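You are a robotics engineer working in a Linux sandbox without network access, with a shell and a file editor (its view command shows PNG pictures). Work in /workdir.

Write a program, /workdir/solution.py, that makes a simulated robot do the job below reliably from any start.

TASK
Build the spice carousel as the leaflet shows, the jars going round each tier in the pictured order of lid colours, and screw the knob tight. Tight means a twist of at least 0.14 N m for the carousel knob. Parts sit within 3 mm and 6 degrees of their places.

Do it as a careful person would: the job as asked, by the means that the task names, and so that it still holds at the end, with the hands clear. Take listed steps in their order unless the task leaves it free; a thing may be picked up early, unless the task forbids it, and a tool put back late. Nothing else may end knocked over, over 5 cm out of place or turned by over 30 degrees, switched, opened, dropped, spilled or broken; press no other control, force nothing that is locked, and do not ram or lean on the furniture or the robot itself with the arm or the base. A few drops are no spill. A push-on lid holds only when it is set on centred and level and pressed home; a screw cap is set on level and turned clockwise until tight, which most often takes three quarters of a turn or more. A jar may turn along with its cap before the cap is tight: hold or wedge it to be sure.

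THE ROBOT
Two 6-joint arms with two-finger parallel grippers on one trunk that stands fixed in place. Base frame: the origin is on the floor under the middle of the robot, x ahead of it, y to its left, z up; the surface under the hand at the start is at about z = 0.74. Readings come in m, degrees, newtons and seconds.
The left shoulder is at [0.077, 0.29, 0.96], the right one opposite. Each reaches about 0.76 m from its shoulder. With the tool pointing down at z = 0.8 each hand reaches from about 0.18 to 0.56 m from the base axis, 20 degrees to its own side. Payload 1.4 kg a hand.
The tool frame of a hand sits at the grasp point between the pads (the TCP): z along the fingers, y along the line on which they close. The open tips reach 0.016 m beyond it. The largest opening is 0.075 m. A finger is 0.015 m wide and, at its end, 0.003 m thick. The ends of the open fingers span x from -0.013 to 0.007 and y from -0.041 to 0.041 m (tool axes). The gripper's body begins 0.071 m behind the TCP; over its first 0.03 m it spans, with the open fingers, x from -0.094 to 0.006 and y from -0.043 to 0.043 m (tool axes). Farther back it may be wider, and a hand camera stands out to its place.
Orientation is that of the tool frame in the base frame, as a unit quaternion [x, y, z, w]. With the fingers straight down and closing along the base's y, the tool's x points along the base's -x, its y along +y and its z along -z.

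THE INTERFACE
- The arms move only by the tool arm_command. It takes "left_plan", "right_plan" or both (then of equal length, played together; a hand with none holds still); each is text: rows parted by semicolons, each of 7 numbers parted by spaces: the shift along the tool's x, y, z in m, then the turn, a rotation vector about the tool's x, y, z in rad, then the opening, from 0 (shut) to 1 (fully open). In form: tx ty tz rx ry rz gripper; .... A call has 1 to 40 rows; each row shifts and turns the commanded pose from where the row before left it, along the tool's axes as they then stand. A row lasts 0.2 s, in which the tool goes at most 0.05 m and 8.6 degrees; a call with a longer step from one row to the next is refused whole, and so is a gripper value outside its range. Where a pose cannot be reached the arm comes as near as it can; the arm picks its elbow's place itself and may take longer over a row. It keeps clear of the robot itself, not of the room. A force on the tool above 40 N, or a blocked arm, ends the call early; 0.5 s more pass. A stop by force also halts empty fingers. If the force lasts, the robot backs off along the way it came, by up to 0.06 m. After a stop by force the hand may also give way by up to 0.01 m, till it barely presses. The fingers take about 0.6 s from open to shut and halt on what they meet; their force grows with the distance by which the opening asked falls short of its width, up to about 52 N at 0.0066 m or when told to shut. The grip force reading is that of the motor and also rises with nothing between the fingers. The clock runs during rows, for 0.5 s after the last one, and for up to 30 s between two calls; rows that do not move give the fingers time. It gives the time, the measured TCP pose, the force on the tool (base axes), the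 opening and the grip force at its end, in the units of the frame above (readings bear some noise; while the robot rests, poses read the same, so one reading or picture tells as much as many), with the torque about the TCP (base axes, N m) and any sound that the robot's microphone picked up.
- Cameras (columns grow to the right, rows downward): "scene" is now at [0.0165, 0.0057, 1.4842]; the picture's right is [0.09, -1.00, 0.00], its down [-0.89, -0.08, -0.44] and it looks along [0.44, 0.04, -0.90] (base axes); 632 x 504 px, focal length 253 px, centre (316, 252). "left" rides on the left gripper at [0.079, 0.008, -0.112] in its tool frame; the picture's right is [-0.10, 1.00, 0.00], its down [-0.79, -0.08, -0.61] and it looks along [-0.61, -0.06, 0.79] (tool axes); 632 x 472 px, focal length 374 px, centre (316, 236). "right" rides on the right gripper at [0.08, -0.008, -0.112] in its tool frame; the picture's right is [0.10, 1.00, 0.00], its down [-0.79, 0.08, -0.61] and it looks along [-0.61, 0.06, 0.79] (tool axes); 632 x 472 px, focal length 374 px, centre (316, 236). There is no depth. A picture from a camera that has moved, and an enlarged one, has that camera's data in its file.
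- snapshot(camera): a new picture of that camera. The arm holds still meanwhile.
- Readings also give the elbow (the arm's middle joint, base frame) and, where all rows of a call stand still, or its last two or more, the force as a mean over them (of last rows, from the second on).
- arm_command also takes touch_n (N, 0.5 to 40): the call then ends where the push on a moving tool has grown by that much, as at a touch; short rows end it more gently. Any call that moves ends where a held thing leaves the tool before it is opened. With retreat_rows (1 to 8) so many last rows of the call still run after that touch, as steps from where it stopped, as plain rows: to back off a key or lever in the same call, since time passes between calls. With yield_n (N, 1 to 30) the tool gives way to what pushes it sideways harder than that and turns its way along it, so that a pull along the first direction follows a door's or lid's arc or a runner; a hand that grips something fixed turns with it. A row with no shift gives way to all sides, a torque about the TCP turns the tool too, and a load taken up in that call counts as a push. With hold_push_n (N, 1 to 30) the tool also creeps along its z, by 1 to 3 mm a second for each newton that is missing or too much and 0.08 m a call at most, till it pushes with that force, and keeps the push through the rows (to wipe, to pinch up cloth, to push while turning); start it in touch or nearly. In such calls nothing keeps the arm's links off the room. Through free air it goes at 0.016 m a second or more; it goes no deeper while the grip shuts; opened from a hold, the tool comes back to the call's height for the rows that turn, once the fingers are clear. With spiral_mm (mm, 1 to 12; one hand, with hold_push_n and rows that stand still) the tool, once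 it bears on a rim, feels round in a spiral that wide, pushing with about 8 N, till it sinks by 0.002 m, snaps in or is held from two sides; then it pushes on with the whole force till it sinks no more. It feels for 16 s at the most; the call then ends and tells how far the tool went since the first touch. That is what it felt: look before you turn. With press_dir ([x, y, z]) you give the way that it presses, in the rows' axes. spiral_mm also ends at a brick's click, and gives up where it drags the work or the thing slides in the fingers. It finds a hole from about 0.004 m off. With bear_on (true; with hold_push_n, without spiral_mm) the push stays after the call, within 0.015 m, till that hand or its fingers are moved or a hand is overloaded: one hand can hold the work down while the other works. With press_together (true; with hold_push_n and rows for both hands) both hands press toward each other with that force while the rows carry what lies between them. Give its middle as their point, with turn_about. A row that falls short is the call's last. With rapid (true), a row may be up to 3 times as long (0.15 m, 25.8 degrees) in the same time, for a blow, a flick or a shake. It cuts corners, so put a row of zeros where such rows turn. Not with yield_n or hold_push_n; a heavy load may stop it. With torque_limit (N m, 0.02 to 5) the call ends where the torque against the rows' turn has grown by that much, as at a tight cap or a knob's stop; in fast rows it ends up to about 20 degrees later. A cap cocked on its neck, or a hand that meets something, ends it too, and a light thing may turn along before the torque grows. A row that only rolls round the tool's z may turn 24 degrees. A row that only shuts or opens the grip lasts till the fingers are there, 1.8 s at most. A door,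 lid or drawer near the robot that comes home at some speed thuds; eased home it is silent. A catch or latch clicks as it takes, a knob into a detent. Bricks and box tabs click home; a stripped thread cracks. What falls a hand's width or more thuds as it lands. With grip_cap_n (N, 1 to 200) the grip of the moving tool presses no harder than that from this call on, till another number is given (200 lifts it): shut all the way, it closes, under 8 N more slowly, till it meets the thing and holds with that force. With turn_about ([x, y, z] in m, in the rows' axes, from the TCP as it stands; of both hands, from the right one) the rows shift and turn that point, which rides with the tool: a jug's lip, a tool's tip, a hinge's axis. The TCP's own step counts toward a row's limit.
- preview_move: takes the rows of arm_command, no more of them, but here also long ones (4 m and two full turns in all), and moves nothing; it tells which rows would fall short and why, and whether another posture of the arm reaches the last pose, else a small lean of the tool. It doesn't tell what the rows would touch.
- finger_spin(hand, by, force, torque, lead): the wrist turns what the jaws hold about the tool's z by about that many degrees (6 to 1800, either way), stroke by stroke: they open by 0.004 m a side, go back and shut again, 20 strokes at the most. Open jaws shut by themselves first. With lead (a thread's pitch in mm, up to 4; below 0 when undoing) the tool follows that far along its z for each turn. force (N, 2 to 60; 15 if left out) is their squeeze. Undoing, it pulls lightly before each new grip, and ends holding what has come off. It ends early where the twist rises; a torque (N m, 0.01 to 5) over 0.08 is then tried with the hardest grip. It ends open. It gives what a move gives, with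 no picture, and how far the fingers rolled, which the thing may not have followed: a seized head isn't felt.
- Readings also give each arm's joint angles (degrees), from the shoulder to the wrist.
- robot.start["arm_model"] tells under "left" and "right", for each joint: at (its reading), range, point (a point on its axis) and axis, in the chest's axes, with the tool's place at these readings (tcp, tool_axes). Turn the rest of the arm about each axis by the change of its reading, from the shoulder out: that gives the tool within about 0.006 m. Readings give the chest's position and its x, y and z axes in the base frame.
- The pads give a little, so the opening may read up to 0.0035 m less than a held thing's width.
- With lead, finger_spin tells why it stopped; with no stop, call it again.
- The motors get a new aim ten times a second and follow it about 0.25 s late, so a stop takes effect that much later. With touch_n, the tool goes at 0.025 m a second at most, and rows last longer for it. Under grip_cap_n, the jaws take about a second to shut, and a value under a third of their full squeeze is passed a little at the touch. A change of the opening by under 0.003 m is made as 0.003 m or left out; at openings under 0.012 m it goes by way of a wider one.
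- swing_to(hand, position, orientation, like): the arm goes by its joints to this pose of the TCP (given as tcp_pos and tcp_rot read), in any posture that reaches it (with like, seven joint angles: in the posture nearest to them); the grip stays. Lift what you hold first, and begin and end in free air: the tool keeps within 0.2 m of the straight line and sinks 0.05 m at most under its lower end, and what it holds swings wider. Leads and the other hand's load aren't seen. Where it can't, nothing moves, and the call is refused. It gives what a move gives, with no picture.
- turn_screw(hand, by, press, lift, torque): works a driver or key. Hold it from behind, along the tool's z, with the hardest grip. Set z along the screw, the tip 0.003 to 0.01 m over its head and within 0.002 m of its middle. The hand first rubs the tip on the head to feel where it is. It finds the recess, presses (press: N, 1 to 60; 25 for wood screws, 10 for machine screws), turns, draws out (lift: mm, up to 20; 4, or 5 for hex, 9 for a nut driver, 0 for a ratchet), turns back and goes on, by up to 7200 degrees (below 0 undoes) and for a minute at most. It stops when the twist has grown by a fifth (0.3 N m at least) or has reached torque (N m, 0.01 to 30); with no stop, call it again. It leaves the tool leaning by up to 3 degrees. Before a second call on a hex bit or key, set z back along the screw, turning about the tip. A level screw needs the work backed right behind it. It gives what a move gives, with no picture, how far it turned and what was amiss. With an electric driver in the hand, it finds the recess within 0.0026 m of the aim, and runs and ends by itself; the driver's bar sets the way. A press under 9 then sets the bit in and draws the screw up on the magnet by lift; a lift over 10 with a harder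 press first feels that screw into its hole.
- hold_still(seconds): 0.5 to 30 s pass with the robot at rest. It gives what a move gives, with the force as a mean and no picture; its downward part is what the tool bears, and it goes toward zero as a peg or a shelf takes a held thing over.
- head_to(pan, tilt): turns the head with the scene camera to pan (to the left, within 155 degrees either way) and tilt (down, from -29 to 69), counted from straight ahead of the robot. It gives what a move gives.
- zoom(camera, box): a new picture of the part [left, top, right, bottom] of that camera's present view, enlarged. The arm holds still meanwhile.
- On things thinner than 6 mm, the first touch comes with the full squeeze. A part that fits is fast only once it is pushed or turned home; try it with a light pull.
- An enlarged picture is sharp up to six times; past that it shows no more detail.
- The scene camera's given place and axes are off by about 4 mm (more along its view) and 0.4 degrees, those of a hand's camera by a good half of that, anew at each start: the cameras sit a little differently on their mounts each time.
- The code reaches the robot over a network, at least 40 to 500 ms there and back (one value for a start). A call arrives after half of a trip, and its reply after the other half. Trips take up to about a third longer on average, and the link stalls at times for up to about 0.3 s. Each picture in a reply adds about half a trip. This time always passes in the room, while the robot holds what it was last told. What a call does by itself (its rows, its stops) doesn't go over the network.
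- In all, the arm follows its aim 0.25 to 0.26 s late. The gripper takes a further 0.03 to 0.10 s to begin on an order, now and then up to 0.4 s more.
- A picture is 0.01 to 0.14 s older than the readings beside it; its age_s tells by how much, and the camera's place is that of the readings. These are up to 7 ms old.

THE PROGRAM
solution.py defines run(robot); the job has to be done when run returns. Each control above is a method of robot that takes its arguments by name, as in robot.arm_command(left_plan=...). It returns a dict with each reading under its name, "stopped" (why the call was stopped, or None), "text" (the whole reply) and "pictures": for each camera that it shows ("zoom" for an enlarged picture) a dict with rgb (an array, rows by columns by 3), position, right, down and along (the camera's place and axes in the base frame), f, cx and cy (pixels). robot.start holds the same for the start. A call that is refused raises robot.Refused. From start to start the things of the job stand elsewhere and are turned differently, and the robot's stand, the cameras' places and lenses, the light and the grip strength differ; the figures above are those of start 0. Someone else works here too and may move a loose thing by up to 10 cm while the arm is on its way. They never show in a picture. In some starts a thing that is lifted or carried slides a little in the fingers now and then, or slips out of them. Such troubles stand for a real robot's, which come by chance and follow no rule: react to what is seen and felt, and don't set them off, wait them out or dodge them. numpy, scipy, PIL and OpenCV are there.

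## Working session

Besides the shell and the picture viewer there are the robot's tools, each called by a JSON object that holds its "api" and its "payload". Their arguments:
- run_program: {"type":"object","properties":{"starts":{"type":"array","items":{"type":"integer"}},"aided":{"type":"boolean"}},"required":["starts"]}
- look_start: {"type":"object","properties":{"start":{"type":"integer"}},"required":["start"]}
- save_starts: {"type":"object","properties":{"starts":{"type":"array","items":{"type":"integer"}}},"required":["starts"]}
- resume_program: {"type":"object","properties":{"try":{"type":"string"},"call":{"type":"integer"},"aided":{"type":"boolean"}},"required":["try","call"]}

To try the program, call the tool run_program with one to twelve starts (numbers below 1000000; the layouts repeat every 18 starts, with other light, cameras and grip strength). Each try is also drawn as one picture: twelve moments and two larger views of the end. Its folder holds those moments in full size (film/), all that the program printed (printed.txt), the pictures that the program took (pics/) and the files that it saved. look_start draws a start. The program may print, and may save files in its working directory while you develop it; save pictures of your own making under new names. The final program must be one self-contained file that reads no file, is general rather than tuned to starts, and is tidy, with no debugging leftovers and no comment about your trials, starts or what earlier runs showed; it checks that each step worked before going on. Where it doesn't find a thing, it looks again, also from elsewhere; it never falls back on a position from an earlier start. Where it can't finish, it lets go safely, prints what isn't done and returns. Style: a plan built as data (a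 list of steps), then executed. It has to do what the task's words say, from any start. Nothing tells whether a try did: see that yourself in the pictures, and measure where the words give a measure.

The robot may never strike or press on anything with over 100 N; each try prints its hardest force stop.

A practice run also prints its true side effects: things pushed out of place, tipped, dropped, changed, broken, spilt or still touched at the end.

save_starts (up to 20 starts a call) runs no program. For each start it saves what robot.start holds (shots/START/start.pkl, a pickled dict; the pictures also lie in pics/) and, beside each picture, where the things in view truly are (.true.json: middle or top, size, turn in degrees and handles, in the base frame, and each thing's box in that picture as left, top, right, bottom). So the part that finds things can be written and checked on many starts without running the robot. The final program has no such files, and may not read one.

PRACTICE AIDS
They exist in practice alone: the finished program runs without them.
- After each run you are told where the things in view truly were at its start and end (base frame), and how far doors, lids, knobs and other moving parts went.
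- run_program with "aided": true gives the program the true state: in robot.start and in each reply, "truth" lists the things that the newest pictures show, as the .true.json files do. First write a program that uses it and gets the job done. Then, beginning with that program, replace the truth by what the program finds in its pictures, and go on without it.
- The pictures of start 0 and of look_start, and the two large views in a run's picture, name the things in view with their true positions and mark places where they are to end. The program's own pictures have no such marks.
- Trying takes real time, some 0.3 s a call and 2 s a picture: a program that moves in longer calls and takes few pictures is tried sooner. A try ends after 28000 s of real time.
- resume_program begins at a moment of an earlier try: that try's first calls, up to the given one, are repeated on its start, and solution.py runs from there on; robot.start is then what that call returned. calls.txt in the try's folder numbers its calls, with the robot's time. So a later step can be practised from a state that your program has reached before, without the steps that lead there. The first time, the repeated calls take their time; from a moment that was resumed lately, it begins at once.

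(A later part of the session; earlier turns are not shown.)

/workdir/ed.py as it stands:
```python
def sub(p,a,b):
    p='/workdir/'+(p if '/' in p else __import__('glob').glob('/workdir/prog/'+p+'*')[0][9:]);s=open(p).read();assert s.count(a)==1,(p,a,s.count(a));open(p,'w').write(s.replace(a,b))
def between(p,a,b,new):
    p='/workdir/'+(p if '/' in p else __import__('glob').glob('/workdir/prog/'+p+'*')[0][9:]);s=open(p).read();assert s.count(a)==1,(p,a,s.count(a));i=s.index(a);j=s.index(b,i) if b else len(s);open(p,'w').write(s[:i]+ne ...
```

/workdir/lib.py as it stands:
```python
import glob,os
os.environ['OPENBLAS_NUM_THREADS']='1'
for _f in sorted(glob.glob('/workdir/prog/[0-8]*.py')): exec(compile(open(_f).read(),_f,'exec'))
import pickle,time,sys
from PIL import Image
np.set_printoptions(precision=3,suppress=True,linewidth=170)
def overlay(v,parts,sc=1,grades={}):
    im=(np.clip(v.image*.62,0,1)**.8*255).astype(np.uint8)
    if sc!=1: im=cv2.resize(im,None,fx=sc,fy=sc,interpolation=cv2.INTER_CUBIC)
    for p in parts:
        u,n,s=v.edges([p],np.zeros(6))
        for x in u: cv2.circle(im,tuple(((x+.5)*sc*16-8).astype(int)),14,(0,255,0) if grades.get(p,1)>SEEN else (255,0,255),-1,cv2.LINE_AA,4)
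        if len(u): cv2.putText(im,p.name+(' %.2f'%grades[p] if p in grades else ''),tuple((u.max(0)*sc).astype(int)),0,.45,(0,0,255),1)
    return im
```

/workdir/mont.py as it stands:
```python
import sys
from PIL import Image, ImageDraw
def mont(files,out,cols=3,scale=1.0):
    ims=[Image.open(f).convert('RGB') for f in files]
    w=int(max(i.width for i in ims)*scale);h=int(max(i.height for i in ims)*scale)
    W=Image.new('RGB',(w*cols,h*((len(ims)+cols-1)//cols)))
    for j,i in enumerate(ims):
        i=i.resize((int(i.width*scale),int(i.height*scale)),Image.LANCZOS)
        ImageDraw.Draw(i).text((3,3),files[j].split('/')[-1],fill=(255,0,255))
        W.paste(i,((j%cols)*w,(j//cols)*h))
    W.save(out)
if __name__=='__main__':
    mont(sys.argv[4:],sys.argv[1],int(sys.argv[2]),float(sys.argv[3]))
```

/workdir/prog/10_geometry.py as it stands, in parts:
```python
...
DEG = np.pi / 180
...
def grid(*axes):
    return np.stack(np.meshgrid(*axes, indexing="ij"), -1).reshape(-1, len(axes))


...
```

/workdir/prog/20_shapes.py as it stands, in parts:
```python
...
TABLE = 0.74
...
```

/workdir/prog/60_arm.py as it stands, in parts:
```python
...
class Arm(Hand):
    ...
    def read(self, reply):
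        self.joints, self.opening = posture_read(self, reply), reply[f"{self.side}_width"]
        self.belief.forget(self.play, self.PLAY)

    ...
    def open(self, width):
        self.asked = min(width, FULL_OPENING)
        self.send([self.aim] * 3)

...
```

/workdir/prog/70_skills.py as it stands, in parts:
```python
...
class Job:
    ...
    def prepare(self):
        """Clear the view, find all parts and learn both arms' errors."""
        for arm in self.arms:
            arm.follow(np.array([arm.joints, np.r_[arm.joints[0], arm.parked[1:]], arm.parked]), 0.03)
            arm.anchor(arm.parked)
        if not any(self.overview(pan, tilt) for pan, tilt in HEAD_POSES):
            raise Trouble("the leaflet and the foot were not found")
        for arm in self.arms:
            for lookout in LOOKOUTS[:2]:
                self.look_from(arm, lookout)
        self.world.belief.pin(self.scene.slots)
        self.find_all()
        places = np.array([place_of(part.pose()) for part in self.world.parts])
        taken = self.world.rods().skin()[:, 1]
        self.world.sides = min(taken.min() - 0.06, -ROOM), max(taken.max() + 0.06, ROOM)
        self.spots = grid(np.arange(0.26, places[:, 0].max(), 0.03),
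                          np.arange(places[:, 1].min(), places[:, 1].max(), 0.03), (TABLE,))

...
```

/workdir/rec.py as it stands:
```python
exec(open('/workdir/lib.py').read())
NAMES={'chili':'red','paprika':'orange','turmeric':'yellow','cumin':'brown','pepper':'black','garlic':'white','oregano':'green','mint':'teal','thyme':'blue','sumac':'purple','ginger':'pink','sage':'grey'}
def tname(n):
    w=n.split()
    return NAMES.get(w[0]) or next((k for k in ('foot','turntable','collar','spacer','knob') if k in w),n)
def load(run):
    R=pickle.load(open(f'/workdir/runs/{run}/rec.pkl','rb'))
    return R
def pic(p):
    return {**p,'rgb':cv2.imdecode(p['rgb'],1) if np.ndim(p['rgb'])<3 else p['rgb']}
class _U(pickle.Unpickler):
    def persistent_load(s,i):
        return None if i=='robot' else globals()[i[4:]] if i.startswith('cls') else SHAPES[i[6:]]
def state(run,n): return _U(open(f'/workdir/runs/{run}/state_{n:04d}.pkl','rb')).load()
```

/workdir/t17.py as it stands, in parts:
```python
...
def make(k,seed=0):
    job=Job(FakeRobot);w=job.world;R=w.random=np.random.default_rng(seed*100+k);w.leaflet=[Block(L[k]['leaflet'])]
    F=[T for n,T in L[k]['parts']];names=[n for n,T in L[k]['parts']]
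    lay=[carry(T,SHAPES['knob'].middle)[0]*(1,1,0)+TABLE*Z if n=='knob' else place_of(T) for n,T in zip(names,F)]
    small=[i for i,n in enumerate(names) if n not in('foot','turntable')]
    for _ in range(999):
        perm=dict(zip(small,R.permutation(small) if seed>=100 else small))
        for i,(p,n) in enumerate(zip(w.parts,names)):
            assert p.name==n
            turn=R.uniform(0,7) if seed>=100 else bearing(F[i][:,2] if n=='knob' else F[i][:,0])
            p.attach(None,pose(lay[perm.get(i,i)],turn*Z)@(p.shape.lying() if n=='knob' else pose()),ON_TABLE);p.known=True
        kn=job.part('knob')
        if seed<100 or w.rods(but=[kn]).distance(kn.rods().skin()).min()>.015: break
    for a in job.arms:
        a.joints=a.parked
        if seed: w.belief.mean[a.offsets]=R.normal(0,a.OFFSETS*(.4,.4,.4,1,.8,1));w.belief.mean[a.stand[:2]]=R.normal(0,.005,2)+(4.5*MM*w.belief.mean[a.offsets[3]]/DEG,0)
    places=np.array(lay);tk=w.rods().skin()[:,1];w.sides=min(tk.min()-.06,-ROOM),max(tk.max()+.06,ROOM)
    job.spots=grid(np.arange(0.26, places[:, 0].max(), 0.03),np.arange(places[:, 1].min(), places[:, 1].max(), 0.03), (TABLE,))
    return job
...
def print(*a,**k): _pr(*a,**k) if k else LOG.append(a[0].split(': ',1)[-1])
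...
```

View /tmp/m.png

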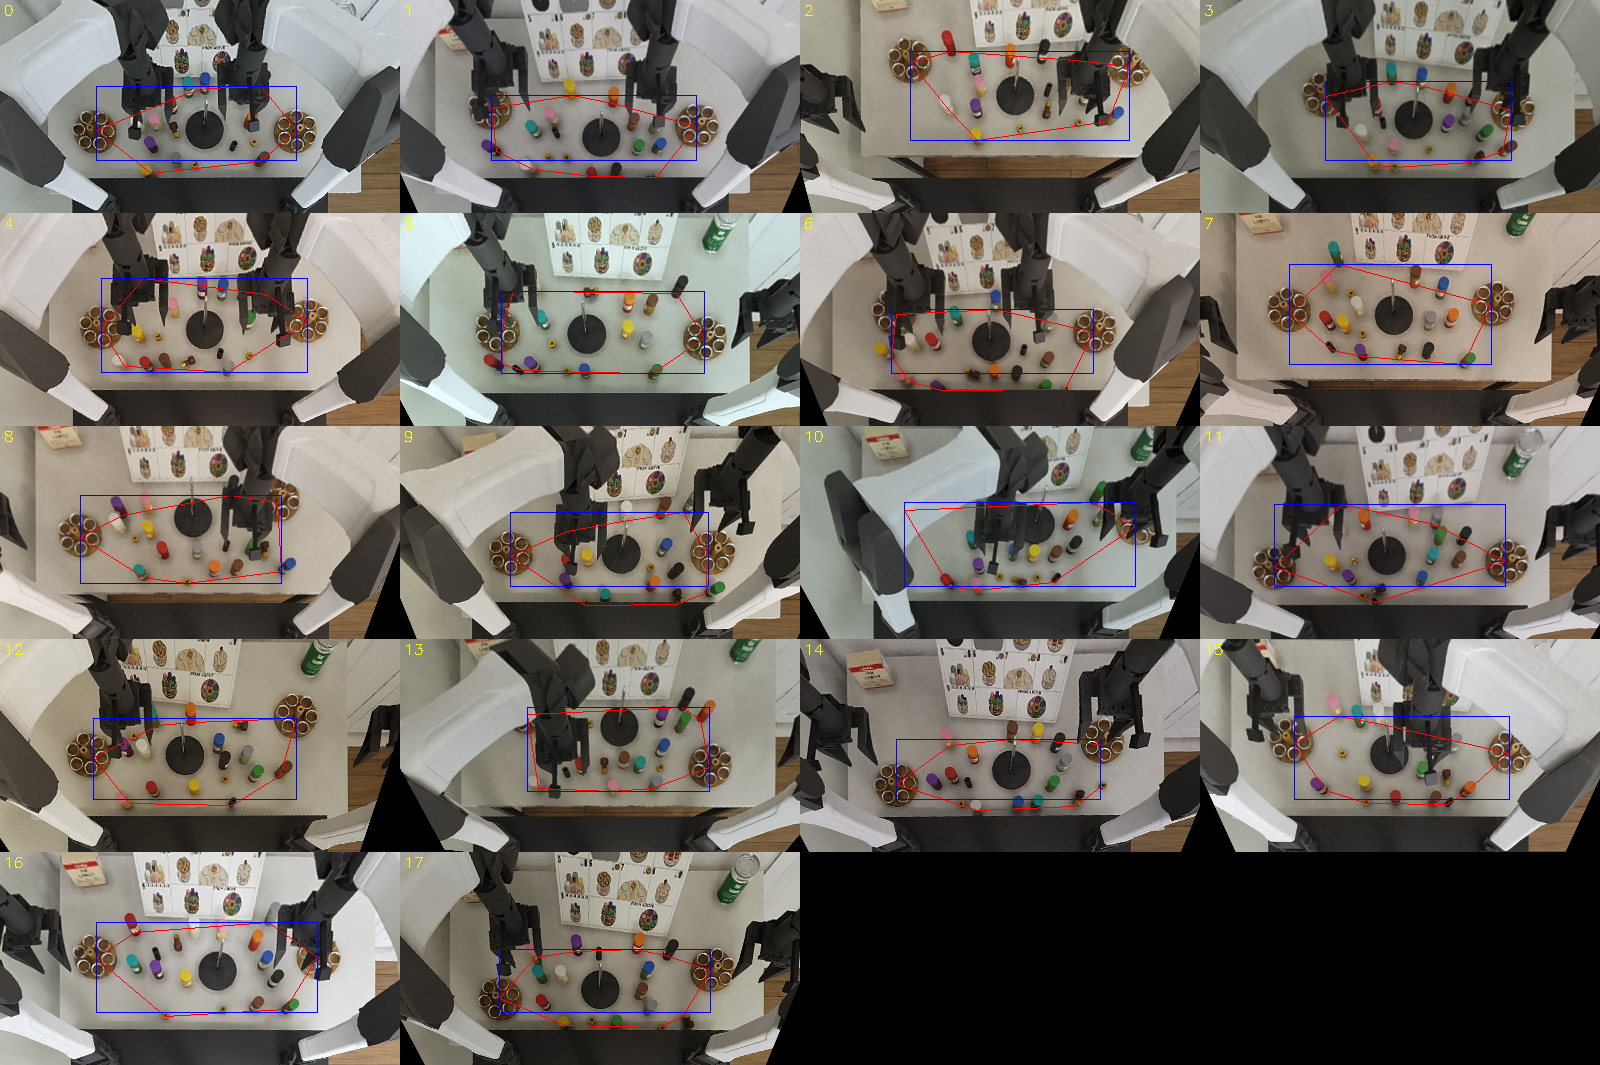

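```bash
cd /workdir; python3 - <<'EOF'
from ed import *
sub('70','''        self.spots = grid(np.arange(0.26, places[:, 0].max(), 0.03),
                          np.arange(places[:, 1].min(), places[:, 1].max(), 0.03), (TABLE,))''','''        (near, right, _), (far, left, _) = places.min(0), places.max(0)
        self.spots = grid(np.arange(max(near, 0.26), far, 0.03), np.arange(right, left, 0.03), (TABLE,))''')
sub('/t17.py'[1:].join(['./','']),"np.arange(0.26, places[:, 0].max(), 0.03)","np.arange(max(.26,places[:,0].min()), places[:, 0].max(), 0.03)")
EOF
d=runs/024_start65; n=$(grep -n "=== state.*thread', 'collar" $d/dev.txt | tail -1 | cut -d: -f1); sed -n "$n,+75p" $d/dev.txt | grep -v "follow\|swing" | cut -c1-270
```

```text
=== state at call 271 ('thread', 'collar') t=510 cpu=63
   choice collar left cost 1.70 tilt 0 head 30 lift 90 slant 0 at [219.77 144.83 740.01]
#272 521.0s arm_command {'right_plan': 26} F[-0.7, 1.2, -2.0] T[-0.02, 0.0, 0.03] w35.7 g0 
#274 526.0s arm_command {'left_plan': 18} F[1.1, -1.5, 0.1] T[0.01, -0.02, -0.03] w43.5 g0 
#276 view left: turntable 0.87 turntable 0.85 knob 0.62 purple 0.95 collar 0.98 foot 1.00 yellow 1.00 brown 0.73 | missing []
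      belief-truth foot [-2.64 -0.46 -0.26] tilt 0.0/0 [0.382, 0.049, 0.834] -96.0 collar [-0.97  1.05  0.01] tilt 0.0/0 [0.22, 0.144, 0.746] -33.0
#277 view scene: turntable 0.82 turntable 0.84 knob 0.72 blue 0.93 collar 0.92 | missing []
      belief-truth foot [-1.57 -0.02 -0.27] tilt 0.0/0 [0.382, 0.049, 0.834] -96.0 collar [-0.38  0.88  0.01] tilt 0.0/0 [0.22, 0.144, 0.746] -33.0
#278 531.2s arm_command {'left_plan': 14} F[-0.5, -0.7, 1.2] T[0.01, 0.02, 0.02] w43.5 g0 
#279 view left:  | missing []
      belief-truth foot [-1.57 -0.02 -0.27] tilt 0.0/0 [0.382, 0.049, 0.834] -96.0 collar [-0.38  0.88  0.01] tilt 0.0/0 [0.22, 0.144, 0.746] -33.0
#280 533.6s arm_command {'left_plan': 5, 'grip_cap_n': 30} F[0.3, -0.7, 0.6] T[0.05, 0.02, -0.04] w28.8 g27 
#281 537.0s arm_command {'left_plan': 14} F[-0.1, 0.0, -1.2] T[-0.02, -0.01, 0.0] w28.8 g26 
#282 view left: turntable 0.83 turntable 0.83 knob 0.59 collar 0.09 yellow 0.90 foot 1.00 purple 0.06 brown 0.81 | missing ['purple']
      belief-truth foot [-1.46  0.06 -0.26] tilt 0.0/0 [0.382, 0.049, 0.834] -96.0 collar [-2.08  0.85 88.25] tilt 0.5/0 [0.22, 0.144, 0.746] -33.0
      REALIGN tries 3
PRINT thread collar: the collar part is not in the hand as it should be
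#283 540.6s arm_command {'left_plan': 5, 'grip_cap_n': 30} F[-0.5, 0.7, -0.6] T[-0.02, 0.05, -0.01] w28.8 g27 
#284 544.8s arm_command {'left_plan': 18} F[-0.5, -0.4, -1.4] T[-0.05, 0.03, 0.02] w28.5 g27 
#293 view scene: turntable 0.96 turntable 0.92 knob 0.64 pink 0.96 green 0.99 blue 0.96 teal 0.96 grey 0.97 collar 0.11 foot 0.90 brown 0.88 | missing ['purple']
      belief-truth foot [-0.49  1.04 -0.27] tilt 0.0/0 [0.382, 0.049, 0.834] -96.0 collar [-30.57 301.4  271.19] tilt 4.7/0 [0.22, 0.144, 0.746] -33.0
#293 search found [] missing ['purple']
#294 555.6s arm_command {'right_plan': 35} F[-0.5, 0.6, -0.1] T[0.05, 0.04, -0.02] w35.7 g0 
#296 view right: turntable 0.96 turntable 0.94 blue 0.71 knob 0.77 | missing ['purple']
      belief-truth foot [-0.32  1.01 -0.27] tilt 0.0/0 [0.382, 0.049, 0.834] -96.0 collar [-30.59 301.38 271.17] tilt 4.7/0 [0.22, 0.144, 0.746] -33.0
#296 search found [] missing ['purple']
#297 560.9s arm_command {'right_plan': 13} F[0.3, 0.4, 0.8] T[0.0, 0.05, -0.01] w35.7 g0 
#299 view right: green 0.94 turntable 0.91 grey 0.86 pink 0.89 turntable 0.92 teal 1.00 white 0.65 | missing ['purple']
      belief-truth foot [-0.34  1.03 -0.26] tilt 0.0/0 [0.382, 0.049, 0.834] -96.0 collar [-30.6  301.38 271.19] tilt 4.7/0 [0.22, 0.144, 0.746] -33.0
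#299 search found [] missing ['purple']
#300 567.9s arm_command {'right_plan': 22} F[-2.8, -2.7, -3.0] T[-0.02, -0.02, 0.02] w35.7 g0 
#302 view right: turntable 0.98 pink 0.47 grey 0.50 | missing ['purple']
      belief-truth foot [-0.36  1.04 -0.26] tilt 0.0/0 [0.382, 0.049, 0.834] -96.0 collar [-30.61 301.38 271.2 ] tilt 4.7/0 [0.22, 0.144, 0.746] -33.0
#302 search found [] missing ['purple']
#303 573.4s arm_command {'right_plan': 15} F[1.0, -0.4, -0.1] T[0.02, -0.03, 0.02] w35.7 g0 
#305 view right: green 0.97 grey 0.88 | missing ['purple']
      belief-truth foot [-0.38  1.04 -0.26] tilt 0.0/0 [0.382, 0.049, 0.834] -96.0 collar [-30.61 301.37 271.2 ] tilt 4.7/0 [0.22, 0.144, 0.746] -33.0
#305 search found [] missing ['purple']
#306 578.5s arm_command {'right_plan': 13} F[0.3, 0.2, -0.2] T[0.05, 0.01, -0.02] w35.7 g0 
#308 view right: pink 0.97 grey 0.81 | missing ['purple']
      belief-truth foot [-0.38  1.04 -0.26] tilt 0.0/0 [0.382, 0.049, 0.834] -96.0 collar [-30.61 301.37 271.2 ] tilt 4.7/0 [0.22, 0.144, 0.746] -33.0
#308 search found [] missing ['purple']
PRINT thread collar: not found: purple
#309 581.7s arm_command {'left_plan': 5, 'grip_cap_n': 30} F[-0.6, -0.5, 0.0] T[-0.04, 0.03, 0.03] w28.5 g27 
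#310 585.4s arm_command {'right_plan': 15} F[-0.4, 0.2, -0.2] T[-0.03, 0.0, -0.01] w35.7 g0 
#319 view scene: turntable 0.97 turntable 0.90 knob 0.67 pink 0.97 green 0.98 blue 0.97 teal 0.97 grey 0.96 collar 0.13 foot 0.90 brown 0.94 | missing ['purple']
      belief-truth foot [-0.47  1.02 -0.27] tilt 0.0/0 [0.382, 0.049, 0.834] -96.0 collar [-30.89 301.79 271.7 ] tilt 4.8/0 [0.22, 0.144, 0.746] -33.0
#319 search found [] missing ['purple']
#320 596.2s arm_command {'right_plan': 35} F[-0.5, 0.3, -0.9] T[0.02, -0.01, -0.02] w35.7 g0 
#322 view right: turntable 0.98 turntable 0.94 blue 0.89 knob 0.75 | missing ['purple']
      belief-truth foot [-0.35  1.03 -0.27] tilt 0.0/0 [0.382, 0.049, 0.834] -96.0 collar [-30.89 301.79 271.69] tilt 4.8/0 [0.22, 0.144, 0.746] -33.0
#322 search found [] missing ['purple']
#323 601.1s arm_command {'right_plan': 12} F[-0.6, 0.3, -0.9] T[-0.04, 0.01, 0.04] w35.7 g0 
```

```bash
cd /workdir; d=runs/024_start65; python3 mont.py /tmp/m.png 3 0.55 $d/ov_0276.jpg $d/ov_0279.jpg $d/ov_0282.jpg && echo ok
```

```text
ok
```

View /tmp/m.png

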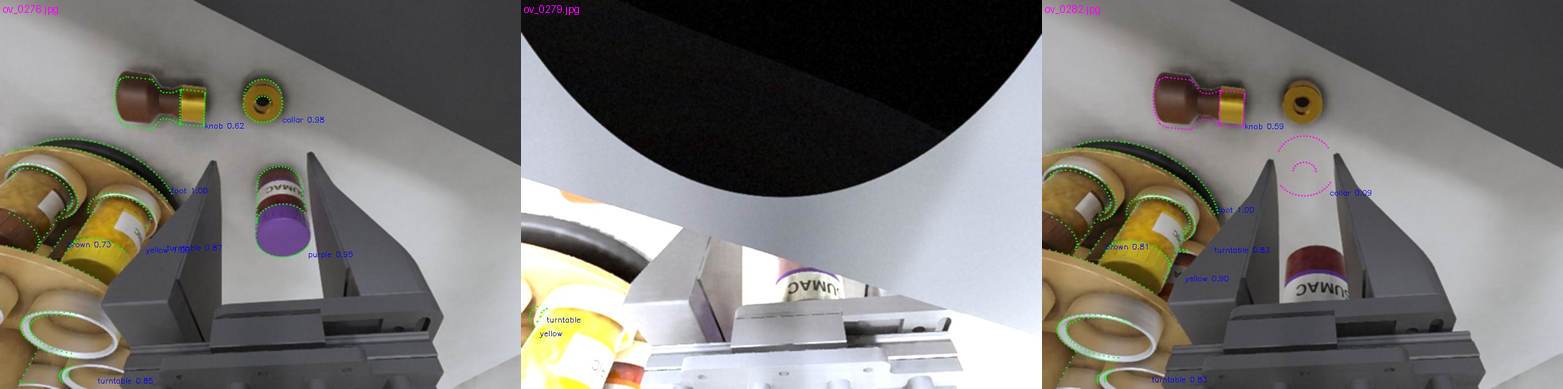

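```bash
cd /workdir; show(){ d=runs/024_start$1; n=$(grep -n "PRINT.*$2" $d/dev.txt | head -1 | cut -d: -f1); echo "--- $1"; sed -n "$((n-$3)),$((n+$4))p" $d/dev.txt | grep -v "swing" | cut -c1-230; }; show 60 "does not come" 30 1; show 62 "does not come" 18 1
```

```text
--- 60
#426 1006.7s arm_command {'left_plan': 25} F[-0.6, 1.7, -1.3] T[-0.04, -0.02, -0.02] w48.6 g0 
      follow left q [-48.8   20.82  -3.89 -33.12  34.78  64.52] err [ 0.2   0.   -0.34 -0.16  0.25  0.02] mm [2.82 0.02 2.14] fric [0.91 1.02 0.86 0.73 1.25 1.09]
#427 view left: turntable 0.93 knob 0.87 collar 0.98 | missing []
      belief-truth foot [ 0.32  0.76 -0.25] tilt 0.0/0 [0.38, 0.03, 0.834] -90.0
#428 1011.5s arm_command {'left_plan': 17, 'rapid': True} F[1.9, -1.7, 1.5] T[-0.02, 0.04, -0.03] w48.6 g0 
      settle left err [ 0.06  0.16 -0.87  0.23 -0.01  0.04] mm [ 2.01 -1.83  3.22] bias [ 0.15  0.23 -0.33  0.24 -0.2   0.09]
#429 view left: turntable 0.93 knob 0.89 collar 1.00 | missing []
      belief-truth foot [ 0.32  0.75 -0.25] tilt 0.0/0 [0.38, 0.03, 0.834] -90.0
#430 1016.0s arm_command {'left_plan': 17, 'rapid': True} F[-0.2, -1.4, 0.6] T[0.03, 0.0, 0.0] w48.6 g0 
      settle left err [ 0.22 -0.17 -0.63  0.27  0.06 -0.09] mm [2.09 0.25 4.32] bias [ 0.15  0.15 -0.33  0.24 -0.18  0.05]
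#431 view left: turntable 0.91 knob 0.88 collar 0.91 teal 1.00 | missing []
      belief-truth foot [ 0.32  0.76 -0.25] tilt 0.0/0 [0.38, 0.03, 0.834] -90.0
#432 1020.6s arm_command {'left_plan': 17, 'rapid': True} F[1.7, -2.7, 0.8] T[-0.02, 0.05, 0.01] w48.6 g0 
      settle left err [ 0.47  0.15 -0.79  0.15 -0.08 -0.19] mm [3.74 0.54 2.88] bias [ 0.15  0.23 -0.33  0.24 -0.25 -0.04]
#433 view left: turntable 0.92 knob 0.88 collar 0.93 teal 1.00 | missing []
      belief-truth foot [ 0.32  0.78 -0.25] tilt 0.0/0 [0.38, 0.03, 0.834] -90.0
#434 1025.1s arm_command {'left_plan': 17, 'rapid': True} F[-1.3, 0.5, -0.8] T[0.03, 0.02, 0.03] w48.6 g0 
      settle left err [ 0.56 -0.04 -0.65  0.18 -0.03 -0.3 ] mm [3.75 1.79 3.5 ] bias [ 0.15  0.22 -0.33  0.24 -0.29 -0.18]
#435 view left: turntable 0.92 knob 0.89 collar 0.97 teal 1.00 | missing []
      belief-truth foot [ 0.33  0.78 -0.25] tilt 0.0/0 [0.38, 0.03, 0.834] -90.0
#436 1029.7s arm_command {'left_plan': 17, 'rapid': True} F[0.4, -0.7, -0.1] T[0.04, 0.02, 0.0] w48.6 g0 
      settle left err [ 0.43  0.01 -0.95  0.15 -0.02 -0.1 ] mm [ 4.11 -0.13  4.82] bias [ 0.15  0.22 -0.33  0.24 -0.33 -0.22]
#437 view left: turntable 0.93 knob 0.89 collar 0.98 teal 1.00 | missing []
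      belief-truth foot [ 0.32  0.77 -0.25] tilt 0.0/0 [0.38, 0.03, 0.834] -90.0
#438 1034.2s arm_command {'left_plan': 17, 'rapid': True} F[-0.6, -0.1, -0.7] T[0.03, 0.0, 0.03] w48.6 g0 
      settle left err [ 0.68  0.09 -1.16  0.15  0.06 -0.11] mm [5.94 0.79 5.44] bias [ 0.15  0.27 -0.33  0.24 -0.31 -0.26]
#439 view left: turntable 0.93 knob 0.86 collar 0.99 teal 1.00 | missing []
      belief-truth foot [ 0.33  0.77 -0.25] tilt 0.0/0 [0.38, 0.03, 0.834] -90.0
#440 1038.8s arm_command {'left_plan': 17, 'rapid': True} F[0.7, -0.9, 0.6] T[0.02, -0.01, 0.01] w48.6 g0 
      settle left err [ 0.8  -0.05 -0.84  0.1  -0.04 -0.07] mm [5.61 2.05 4.69] bias [ 0.15  0.25 -0.33  0.24 -0.35 -0.28]
PRINT tighten knob: the hand does not come to its place
#441 1041.5s arm_command {'left_plan': 10} F[-0.8, 2.3, -1.8] T[-0.04, -0.03, -0.03] w48.6 g0 
--- 62
#492 1026.5s arm_command {'left_plan': 17, 'rapid': True} F[1.4, -2.7, 1.5] T[0.01, -0.02, 0.04] w48.2 g0 
      settle left err [ 0.15  1.19 -3.15  2.03 -0.35  0.2 ] mm [ 3.38 -2.21  4.84] bias [ 0.2   0.57 -0.33  0.33 -0.29  0.27]
#493 view left: turntable 0.92 knob 0.90 collar 1.00 | missing []
      belief-truth foot [ 0.3  -0.55 -0.07] tilt 0.0/0 [0.524, 0.028, 0.834] -85.0
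#494 1030.7s arm_command {'left_plan': 17, 'rapid': True} F[2.7, -2.8, 1.5] T[0.03, 0.0, 0.05] w48.2 g0 
      settle left err [ 0.25  1.21 -3.45  2.22 -0.45 -0.  ] mm [ 3.96 -1.72  6.05] bias [ 0.2   0.57 -0.33  0.33 -0.29  0.27]
#495 view left: turntable 0.94 knob 0.91 collar 0.99 | missing []
      belief-truth foot [ 0.3  -0.55 -0.07] tilt 0.0/0 [0.524, 0.028, 0.834] -85.0
#496 1034.9s arm_command {'left_plan': 17, 'rapid': True} F[1.7, -1.0, 0.5] T[-0.02, 0.02, 0.03] w48.2 g0 
      settle left err [ 0.28  1.1  -3.22  1.99 -0.65  0.1 ] mm [ 3.88 -2.14  5.91] bias [ 0.2   0.57 -0.33  0.33 -0.29  0.27]
#497 view left: turntable 0.94 knob 0.93 collar 1.00 | missing []
      belief-truth foot [ 0.3  -0.54 -0.07] tilt 0.0/0 [0.524, 0.028, 0.834] -85.0
#498 1039.1s arm_command {'left_plan': 17, 'rapid': True} F[2.1, -1.7, 0.3] T[0.02, 0.03, 0.01] w48.2 g0 
      settle left err [ 0.26  1.38 -3.57  2.13 -0.46  0.16] mm [ 4.62 -2.33  5.5 ] bias [ 0.2   0.57 -0.33  0.33 -0.29  0.27]
#499 view left: turntable 0.94 knob 0.91 collar 0.98 | missing []
      belief-truth foot [ 0.3  -0.54 -0.07] tilt 0.0/0 [0.524, 0.028, 0.834] -85.0
#500 1043.3s arm_command {'left_plan': 17, 'rapid': True} F[4.2, -3.5, 2.3] T[0.03, 0.02, 0.0] w48.2 g0 
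      settle left err [ 0.28  1.55 -3.92  2.3  -0.51  0.26] mm [ 5.17 -2.71  5.76] bias [ 0.2   0.57 -0.33  0.33 -0.29  0.27]
PRINT tighten knob: the hand does not come to its place
#501 1046.1s arm_command {'left_plan': 11} F[-2.1, 1.9, -1.5] T[0.02, -0.01, -0.01] w48.2 g0 
```

```bash
cd /workdir; show(){ d=runs/024_start$1; n=$(grep -n "PRINT.*$2" $d/dev.txt | head -1 | cut -d: -f1); echo "--- $1"; sed -n "$((n-$3)),$((n+$4))p" $d/dev.txt | grep -v "swing" | cut -c1-250; }; show 64 "jammed" 32 40 | grep -v "follow\|belief"; show 63 "onto the post" 16 1
```

```text
--- 64
#337 632.7s arm_command {'right_plan': 11} F[-0.8, 0.3, -0.3] T[0.03, 0.0, 0.02] w48.5 g0 
#338 view right: turntable 0.93 knob 0.91 purple 0.96 collar 0.95 pink 0.91 teal 1.00 blue 1.00 | missing []
#339 635.6s arm_command {'right_plan': 5, 'grip_cap_n': 30} F[-1.5, -0.3, 0.6] T[0.05, -0.01, 0.01] w31.9 g26 
#340 645.3s arm_command {'right_plan': 27, 'torque_limit': 0.22} F[1.2, 0.7, -0.2] T[-0.01, 0.15, 0.05] w31.9 g26 
#341 646.7s arm_command {'right_plan': 3} F[1.3, 0.2, -1.0] T[0.01, 0.02, 0.04] w49.0 g0 
#342 652.3s arm_command {'right_plan': 25} F[-0.3, -0.1, -1.0] T[0.03, -0.01, -0.05] w49.0 g0 
#343 view right: turntable 0.93 knob 0.88 purple 0.96 collar 0.92 pink 0.94 teal 1.00 blue 1.00 | missing []
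#344 655.3s arm_command {'right_plan': 5, 'grip_cap_n': 30} F[1.5, -0.9, 0.2] T[-0.03, 0.0, -0.01] w31.9 g25 
#345 656.8s arm_command {'right_plan': 27, 'torque_limit': 0.22} F[-4.3, -0.4, 0.3] T[0.16, 0.3, -0.13] w31.9 g26 {'stopped': 'stopped in row 4 (right hand): the torque grew by the amount asked; the commanded pose is now the measured one', 'stopped i
#347 659.0s arm_command {'right_plan': 3} F[0.2, -1.0, -0.2] T[-0.01, 0.0, -0.05] w49.0 g0 
#348 660.9s arm_command {'right_plan': 6} F[-1.5, -0.1, -1.4] T[0.0, 0.01, -0.03] w49.0 g0 
#349 view right: turntable 0.94 knob 0.88 purple 0.97 collar 0.95 pink 0.95 teal 1.00 blue 1.00 | missing []
#350 663.8s arm_command {'right_plan': 5, 'grip_cap_n': 30} F[-2.0, 0.3, -0.3] T[0.05, -0.02, 0.0] w31.9 g26 
#351 665.3s arm_command {'right_plan': 27, 'torque_limit': 0.22} F[-3.6, -0.8, 0.1] T[0.28, 0.26, -0.12] w31.9 g26 {'stopped': 'stopped in row 4 (right hand): the torque grew by the amount asked; the commanded pose is now the measured one', 'stopped 
#353 667.6s arm_command {'right_plan': 3} F[-0.4, -0.3, 0.1] T[0.01, -0.01, 0.01] w49.0 g0 
#354 669.4s arm_command {'right_plan': 6} F[-0.9, 0.0, -0.5] T[0.0, -0.02, 0.0] w49.0 g0 
#355 672.0s arm_command {'right_plan': 10} F[0.0, -0.4, -0.3] T[-0.03, -0.03, 0.03] w49.0 g0 
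#356 view right: knob 0.91 turntable 1.00 purple 1.00 teal 1.00 pink 0.91 | missing []
#357 view scene: turntable 0.93 knob 0.93 collar 0.94 | missing []
PRINT tighten knob: the knob has jammed above its collar
#358 675.0s arm_command {'right_plan': 5} F[-0.2, -0.8, -0.4] T[-0.01, 0.0, -0.01] w49.0 g0 
#360 view right: knob 0.93 turntable 0.99 purple 0.98 teal 0.99 pink 0.95 | missing []
#361 679.0s arm_command {'right_plan': 11} F[0.0, -0.6, -1.1] T[0.0, -0.04, 0.03] w49.0 g0 
#362 view right: turntable 0.94 knob 0.90 purple 0.99 collar 0.94 pink 0.91 teal 1.00 blue 1.00 | missing []
#363 682.4s arm_command {'right_plan': 5, 'grip_cap_n': 30} F[-1.2, 0.3, -0.4] T[0.03, -0.09, 0.02] w31.7 g30 
#364 683.9s arm_command {'right_plan': 27, 'torque_limit': 0.22} F[-4.5, -0.1, 0.7] T[0.13, 0.18, -0.09] w31.7 g31 {'stopped': 'stopped in row 4 (right hand): the torque grew by the amount asked; the commanded pose is now the measured one', 'stopped 
#366 686.2s arm_command {'right_plan': 3} F[1.8, -0.7, 1.3] T[0.0, -0.02, 0.04] w48.7 g0 
#367 688.2s arm_command {'right_plan': 6} F[-1.2, -0.8, -0.8] T[0.01, -0.02, -0.04] w48.7 g0 
#368 view right: turntable 0.95 knob 0.87 purple 0.96 collar 0.94 teal 0.99 pink 0.95 blue 1.00 | missing []
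#369 691.1s arm_command {'right_plan': 5, 'grip_cap_n': 30} F[2.0, 0.4, 1.4] T[-0.02, 0.05, -0.02] w31.9 g26 
#370 700.4s arm_command {'right_plan': 27, 'torque_limit': 0.22} F[-0.8, -1.8, -0.7] T[-0.11, 0.12, 0.02] w31.9 g26 
#371 701.8s arm_command {'right_plan': 3} F[0.5, 1.0, 0.0] T[0.0, 0.03, 0.0] w49.0 g0 
#372 707.5s arm_command {'right_plan': 25} F[0.0, 0.0, 0.1] T[0.02, 0.04, 0.02] w49.0 g0 
#373 view right: turntable 0.94 knob 0.88 purple 0.96 collar 0.93 pink 0.96 teal 1.00 blue 1.00 | missing []
#374 710.4s arm_command {'right_plan': 5, 'grip_cap_n': 30} F[-1.8, -0.6, 0.2] T[0.04, -0.07, -0.03] w31.7 g26 
#375 720.4s arm_command {'right_plan': 27, 'torque_limit': 0.22} F[-0.7, 0.9, -0.2] T[-0.04, 0.05, 0.01] w31.7 g32 
#376 721.9s arm_command {'right_plan': 3} F[-0.2, 0.3, -0.2] T[-0.04, 0.0, 0.02] w48.7 g0 
#377 727.7s arm_command {'right_plan': 25} F[0.3, 0.8, -0.5] T[0.02, 0.03, 0.0] w48.7 g0 
#378 view right: turntable 0.94 knob 0.87 purple 0.95 collar 0.95 pink 0.92 teal 0.98 blue 1.00 | missing []
#379 730.6s arm_command {'right_plan': 5, 'grip_cap_n': 30} F[0.5, -0.7, 0.2] T[0.02, -0.02, 0.08] w31.9 g26 
#380 740.0s arm_command {'right_plan': 27, 'torque_limit': 0.22} F[-0.2, -0.3, 0.2] T[-0.1, 0.06, 0.04] w31.9 g26 
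#381 741.2s arm_command {'right_plan': 3} F[-0.2, -0.5, 0.6] T[0.01, 0.01, 0.06] w49.0 g0 
#382 746.9s arm_command {'right_plan': 25} F[-2.7, 0.5, -1.5] T[-0.01, 0.01, -0.03] w49.0 g0 
#383 view right: turntable 0.94 knob 0.86 purple 0.96 collar 0.95 pink 0.94 teal 1.00 blue 1.00 | missing []
--- 63
#301 view right: knob 0.97 | missing []
      belief-truth foot [-0.5  -0.48 -0.35] tilt 0.0/0 [0.377, -0.076, 0.834] -90.0
#302 577.9s arm_command {'right_plan': 6} F[-0.6, -0.6, -1.5] T[0.0, -0.06, -0.03] w32.0 g30 
      follow right q [ 33.91 -17.22  48.68 -95.88   5.33   2.79] err [-0.13 -0.02  0.1  -0.05 -0.18 -0.11] mm [ 0.55 -1.17 -0.43] fric [1.04 1.07 0.88 1.07 1.19 1.13]
#303 view right: knob 0.97 turntable 0.90 collar 1.00 | missing []
      belief-truth foot [-0.49 -0.48 -0.36] tilt 0.0/0 [0.377, -0.076, 0.834] -90.0
#304 view scene: turntable 0.95 turntable 0.90 collar 0.95 knob 1.00 orange 0.98 blue 0.94 | missing []
      belief-truth foot [-0.45 -0.48 -0.36] tilt 0.0/0 [0.377, -0.076, 0.834] -90.0
#305 582.7s arm_command {'right_plan': 17, 'rapid': True} F[1.0, 0.0, -1.6] T[0.01, 0.05, 0.04] w32.0 g31 
      settle right err [-0.    0.14  0.16 -0.11 -0.02 -0.02] mm [-0.21 -0.22 -1.67] bias [-0.02  0.07  0.07 -0.06 -0.01 -0.02]
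#306 view right: knob 0.95 turntable 0.95 collar 1.00 | missing []
      belief-truth foot [-0.45 -0.48 -0.36] tilt 0.0/0 [0.377, -0.076, 0.834] -90.0
#307 view scene: turntable 0.94 turntable 0.89 collar 0.94 knob 0.99 orange 1.00 blue 0.86 | missing []
      belief-truth foot [-0.43 -0.48 -0.36] tilt 0.0/0 [0.377, -0.076, 0.834] -90.0
#308 589.2s arm_command {'right_plan': 25, 'rapid': True} F[-0.2, -0.8, 0.9] T[-0.03, 0.05, 0.03] w32.0 g30 
      settle right err [ 0.15 -0.83 -0.54  0.53 -0.15 -0.1 ] mm [0.22 1.02 7.34] bias [-0.02  0.07  0.07 -0.06 -0.01 -0.02]
PRINT thread knob: the knob did not go onto the post
#309 590.8s arm_command {'right_plan': 5, 'grip_cap_n': 30} F[-0.6, -0.6, 1.0] T[-0.04, 0.06, 0.03] w32.0 g30 
```

```bash
cd /workdir; cat > t61.py <<'EOF'
exec(open('rec.py').read())
for run in sys.argv[1:]:
    R=load(run);print(run);prev=None;tot=0;rows=[]
    for n,name,k,r in R:
        if 'torque_limit' in k:
            h='left' if 'left_plan' in k else 'right'
            f=lambda r:Rotation.from_quat(r[h+'_tcp_rot'])
            d=(f(r)*f(prev).inv()).as_rotvec()/DEG;tot-=d[2]
            T=r.get('truth') 
            rows.append('  #%d %s turn %s total %.2f T0 %s T %s F %s %s'%(n,h[0],d.round(0),tot/360,prev[h+'_torque'],r[h+'_torque'],r[h+'_wrist_force'],(r['stopped'] or '')[11:17]))
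        if 'left_tcp_rot' in r: prev=r
    print(*[x for i,x in enumerate(rows) if 'row' in x or i==len(rows)-1],sep='\n')
EOF
python3 t61.py 024_start{60,62,63,64,66,67,70,71}
```

```text
024_start60
  #458 l turn [ -1.  -1. -15.] total 6.03 T0 [-0.06, -0.09, -0.01] T [0.26, 0.06, -0.27] F [-1.5, 2.2, 0.0] row 5 
  #464 l turn [ -2.  -1. -19.] total 6.08 T0 [0.01, -0.02, 0.07] T [0.09, -0.03, -0.21] F [-1.3, 2.5, 0.5] row 7 
  #470 l turn [-1. -0. -2.] total 6.09 T0 [0.0, -0.09, -0.01] T [-0.12, -0.1, -0.25] F [-2.1, 3.7, 0.0] row 4 
024_start62
  #535 l turn [ -0.  -0. -18.] total 6.02 T0 [-0.04, 0.02, -0.02] T [0.06, -0.05, -0.11] F [-1.2, 0.8, 1.4] row 5 
  #541 l turn [-1.  0. -4.] total 6.03 T0 [-0.04, -0.03, 0.0] T [-0.06, -0.02, -0.34] F [-2.7, 4.9, -0.2] row 4 
024_start63
  #339 r turn [ 1. -0. -8.] total 0.69 T0 [0.04, 0.0, 0.01] T [0.0, 0.23, -0.07] F [-2.8, -1.0, -0.1] row 4 
  #438 r turn [ 1. -0. -8.] total 5.03 T0 [0.04, 0.02, 0.0] T [0.05, 0.27, -0.09] F [-3.4, -1.1, 0.1] row 4 
  #459 r turn [ 0. -1. -2.] total 6.03 T0 [0.05, 0.0, 0.01] T [0.01, -0.22, -0.27] F [-5.2, -1.0, -0.2] row 3 
  #465 r turn [ 0. -1. -2.] total 6.04 T0 [-0.07, 0.03, -0.01] T [-0.01, -0.04, -0.23] F [-4.9, -0.8, -0.2] row 3 
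024_start64
  #345 r turn [ 0. -0. -7.] total 0.35 T0 [-0.03, 0.0, -0.01] T [0.16, 0.3, -0.13] F [-4.3, -0.4, 0.3] row 4 
  #351 r turn [ 0. -0. -7.] total 0.37 T0 [0.05, -0.02, 0.0] T [0.28, 0.26, -0.12] F [-3.6, -0.8, 0.1] row 4 
  #364 r turn [-0. -0. -8.] total 0.39 T0 [0.03, -0.09, 0.02] T [0.13, 0.18, -0.09] F [-4.5, -0.1, 0.7] row 4 
  #444 r turn [ 0. -0. -9.] total 5.05 T0 [0.01, 0.04, -0.04] T [0.21, 0.2, -0.09] F [-3.6, -1.5, 0.6] row 5 
  #450 r turn [  1.  -0. -18.] total 5.10 T0 [0.02, -0.08, -0.02] T [0.13, 0.47, -0.11] F [-3.2, -0.4, -0.1] row 5 
  #466 r turn [ 0. -0. -6.] total 5.78 T0 [0.01, 0.0, 0.04] T [0.21, 0.31, -0.12] F [-5.0, -0.2, -0.7] row 4 
  #472 r turn [  2.  -1. -88.] total 6.03 T0 [0.03, -0.05, 0.02] T [0.06, -0.03, -0.05] F [1.9, 1.0, 1.5] row 18
  #478 r turn [-0. -1. -1.] total 6.03 T0 [-0.01, -0.05, 0.04] T [0.01, -0.52, -0.29] F [-7.2, 0.4, -1.1] row 3 
024_start66
  #476 l turn [ -1.   0. -13.] total 6.00 T0 [0.07, -0.05, -0.05] T [0.2, 0.05, -0.23] F [-1.3, 4.3, 0.3] row 5 
  #482 l turn [ -5.   0. -22.] total 6.06 T0 [0.04, -0.03, 0.03] T [0.09, 0.01, -0.31] F [-1.5, 3.7, -1.0] row 8 
  #488 l turn [-1.  0. -2.] total 6.06 T0 [-0.01, 0.01, -0.11] T [-0.06, -0.02, -0.26] F [-1.3, 6.4, -0.1] row 4 
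024_start67
  #554 r turn [-0. -0. -4.] total 5.96 T0 [0.03, -0.02, 0.02] T [0.1, 0.1, -0.35] F [-5.3, -0.1, 0.6] row 3 
  #564 r turn [-1. -1. -4.] total 5.97 T0 [0.0, 0.02, 0.01] T [0.13, -0.13, -0.32] F [-6.6, -1.6, -0.5] row 4 
024_start70
  #468 r turn [-0. -0. -4.] total 5.98 T0 [0.03, -0.2, -0.08] T [0.07, 0.05, -0.25] F [-3.4, 0.6, -0.5] row 4 
  #474 r turn [-0. -1. -4.] total 5.99 T0 [-0.04, -0.17, 0.07] T [0.04, -0.19, -0.26] F [-5.3, -1.2, 0.0] row 4 
024_start71
  #373 r turn [ -0.  -0. -25.] total 0.73 T0 [0.0, 0.0, 0.02] T [0.03, 0.3, -0.1] F [-2.3, -0.6, -0.8] row 8 
  #384 r turn [  0.  -0. -27.] total 1.14 T0 [0.01, 0.03, 0.02] T [0.03, 0.26, -0.09] F [-3.4, -1.5, -0.3] row 8 
  #390 r turn [ -0.  -0. -10.] total 1.17 T0 [0.12, -0.07, -0.06] T [-0.02, 0.38, -0.13] F [-3.0, -0.9, 0.1] row 5 
  #396 r turn [ -0.   0. -25.] total 1.24 T0 [0.03, 0.0, 0.01] T [0.06, 0.31, -0.12] F [-1.5, -1.7, 0.6] row 8 
  #402 r turn [ -0.  -0. -27.] total 1.31 T0 [0.01, 0.05, 0.04] T [0.04, 0.27, -0.11] F [-3.1, -1.0, 0.0] row 8 
  #408 r turn [ -0.  -0. -26.] total 1.39 T0 [-0.04, 0.04, -0.02] T [0.0, 0.38, -0.12] F [-2.4, -1.0, -0.5] row 8 
  #414 r turn [ -0.  -0. -25.] total 1.46 T0 [-0.01, -0.03, 0.01] T [0.06, 0.29, -0.11] F [-2.1, -2.4, 0.2] row 8 
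  #430 r turn [  0.  -0. -23.] total 2.19 T0 [0.0, 0.04, 0.0] T [0.01, 0.42, -0.11] F [-1.8, -1.4, 1.2] row 8 
  #436 r turn [ -0.  -0. -23.] total 2.25 T0 [0.04, -0.01, -0.06] T [0.04, 0.35, -0.11] F [-1.7, -1.5, -0.4] row 7 
  #442 r turn [  0.  -0. -27.] total 2.33 T0 [-0.06, 0.05, -0.03] T [0.14, 0.19, -0.12] F [-4.5, -1.4, -0.6] row 8 
  #448 r turn [ -0.   0. -24.] total 2.40 T0 [0.09, -0.01, 0.02] T [-0.05, 0.44, -0.13] F [-2.0, -0.1, 0.0] row 8 
  #474 r turn [  0.  -0. -23.] total 3.79 T0 [-0.02, -0.02, -0.02] T [0.01, 0.4, -0.09] F [-1.9, -1.8, -0.4] row 7 
  #480 r turn [  0.  -0. -26.] total 3.86 T0 [0.05, 0.0, 0.05] T [0.01, 0.37, -0.1] F [-2.4, -1.2, 0.8] row 8 
  #518 r turn [ -1.  -0. -60.] total 6.02 T0 [-0.03, 0.03, -0.03] T [0.08, 0.04, -0.1] F [-0.2, -0.5, 0.4] row 14
  #524 r turn [ 0. -1. -3.] total 6.02 T0 [-0.01, -0.01, 0.01] T [0.12, -0.16, -0.29] F [-5.2, -0.7, -0.6] row 4 
```

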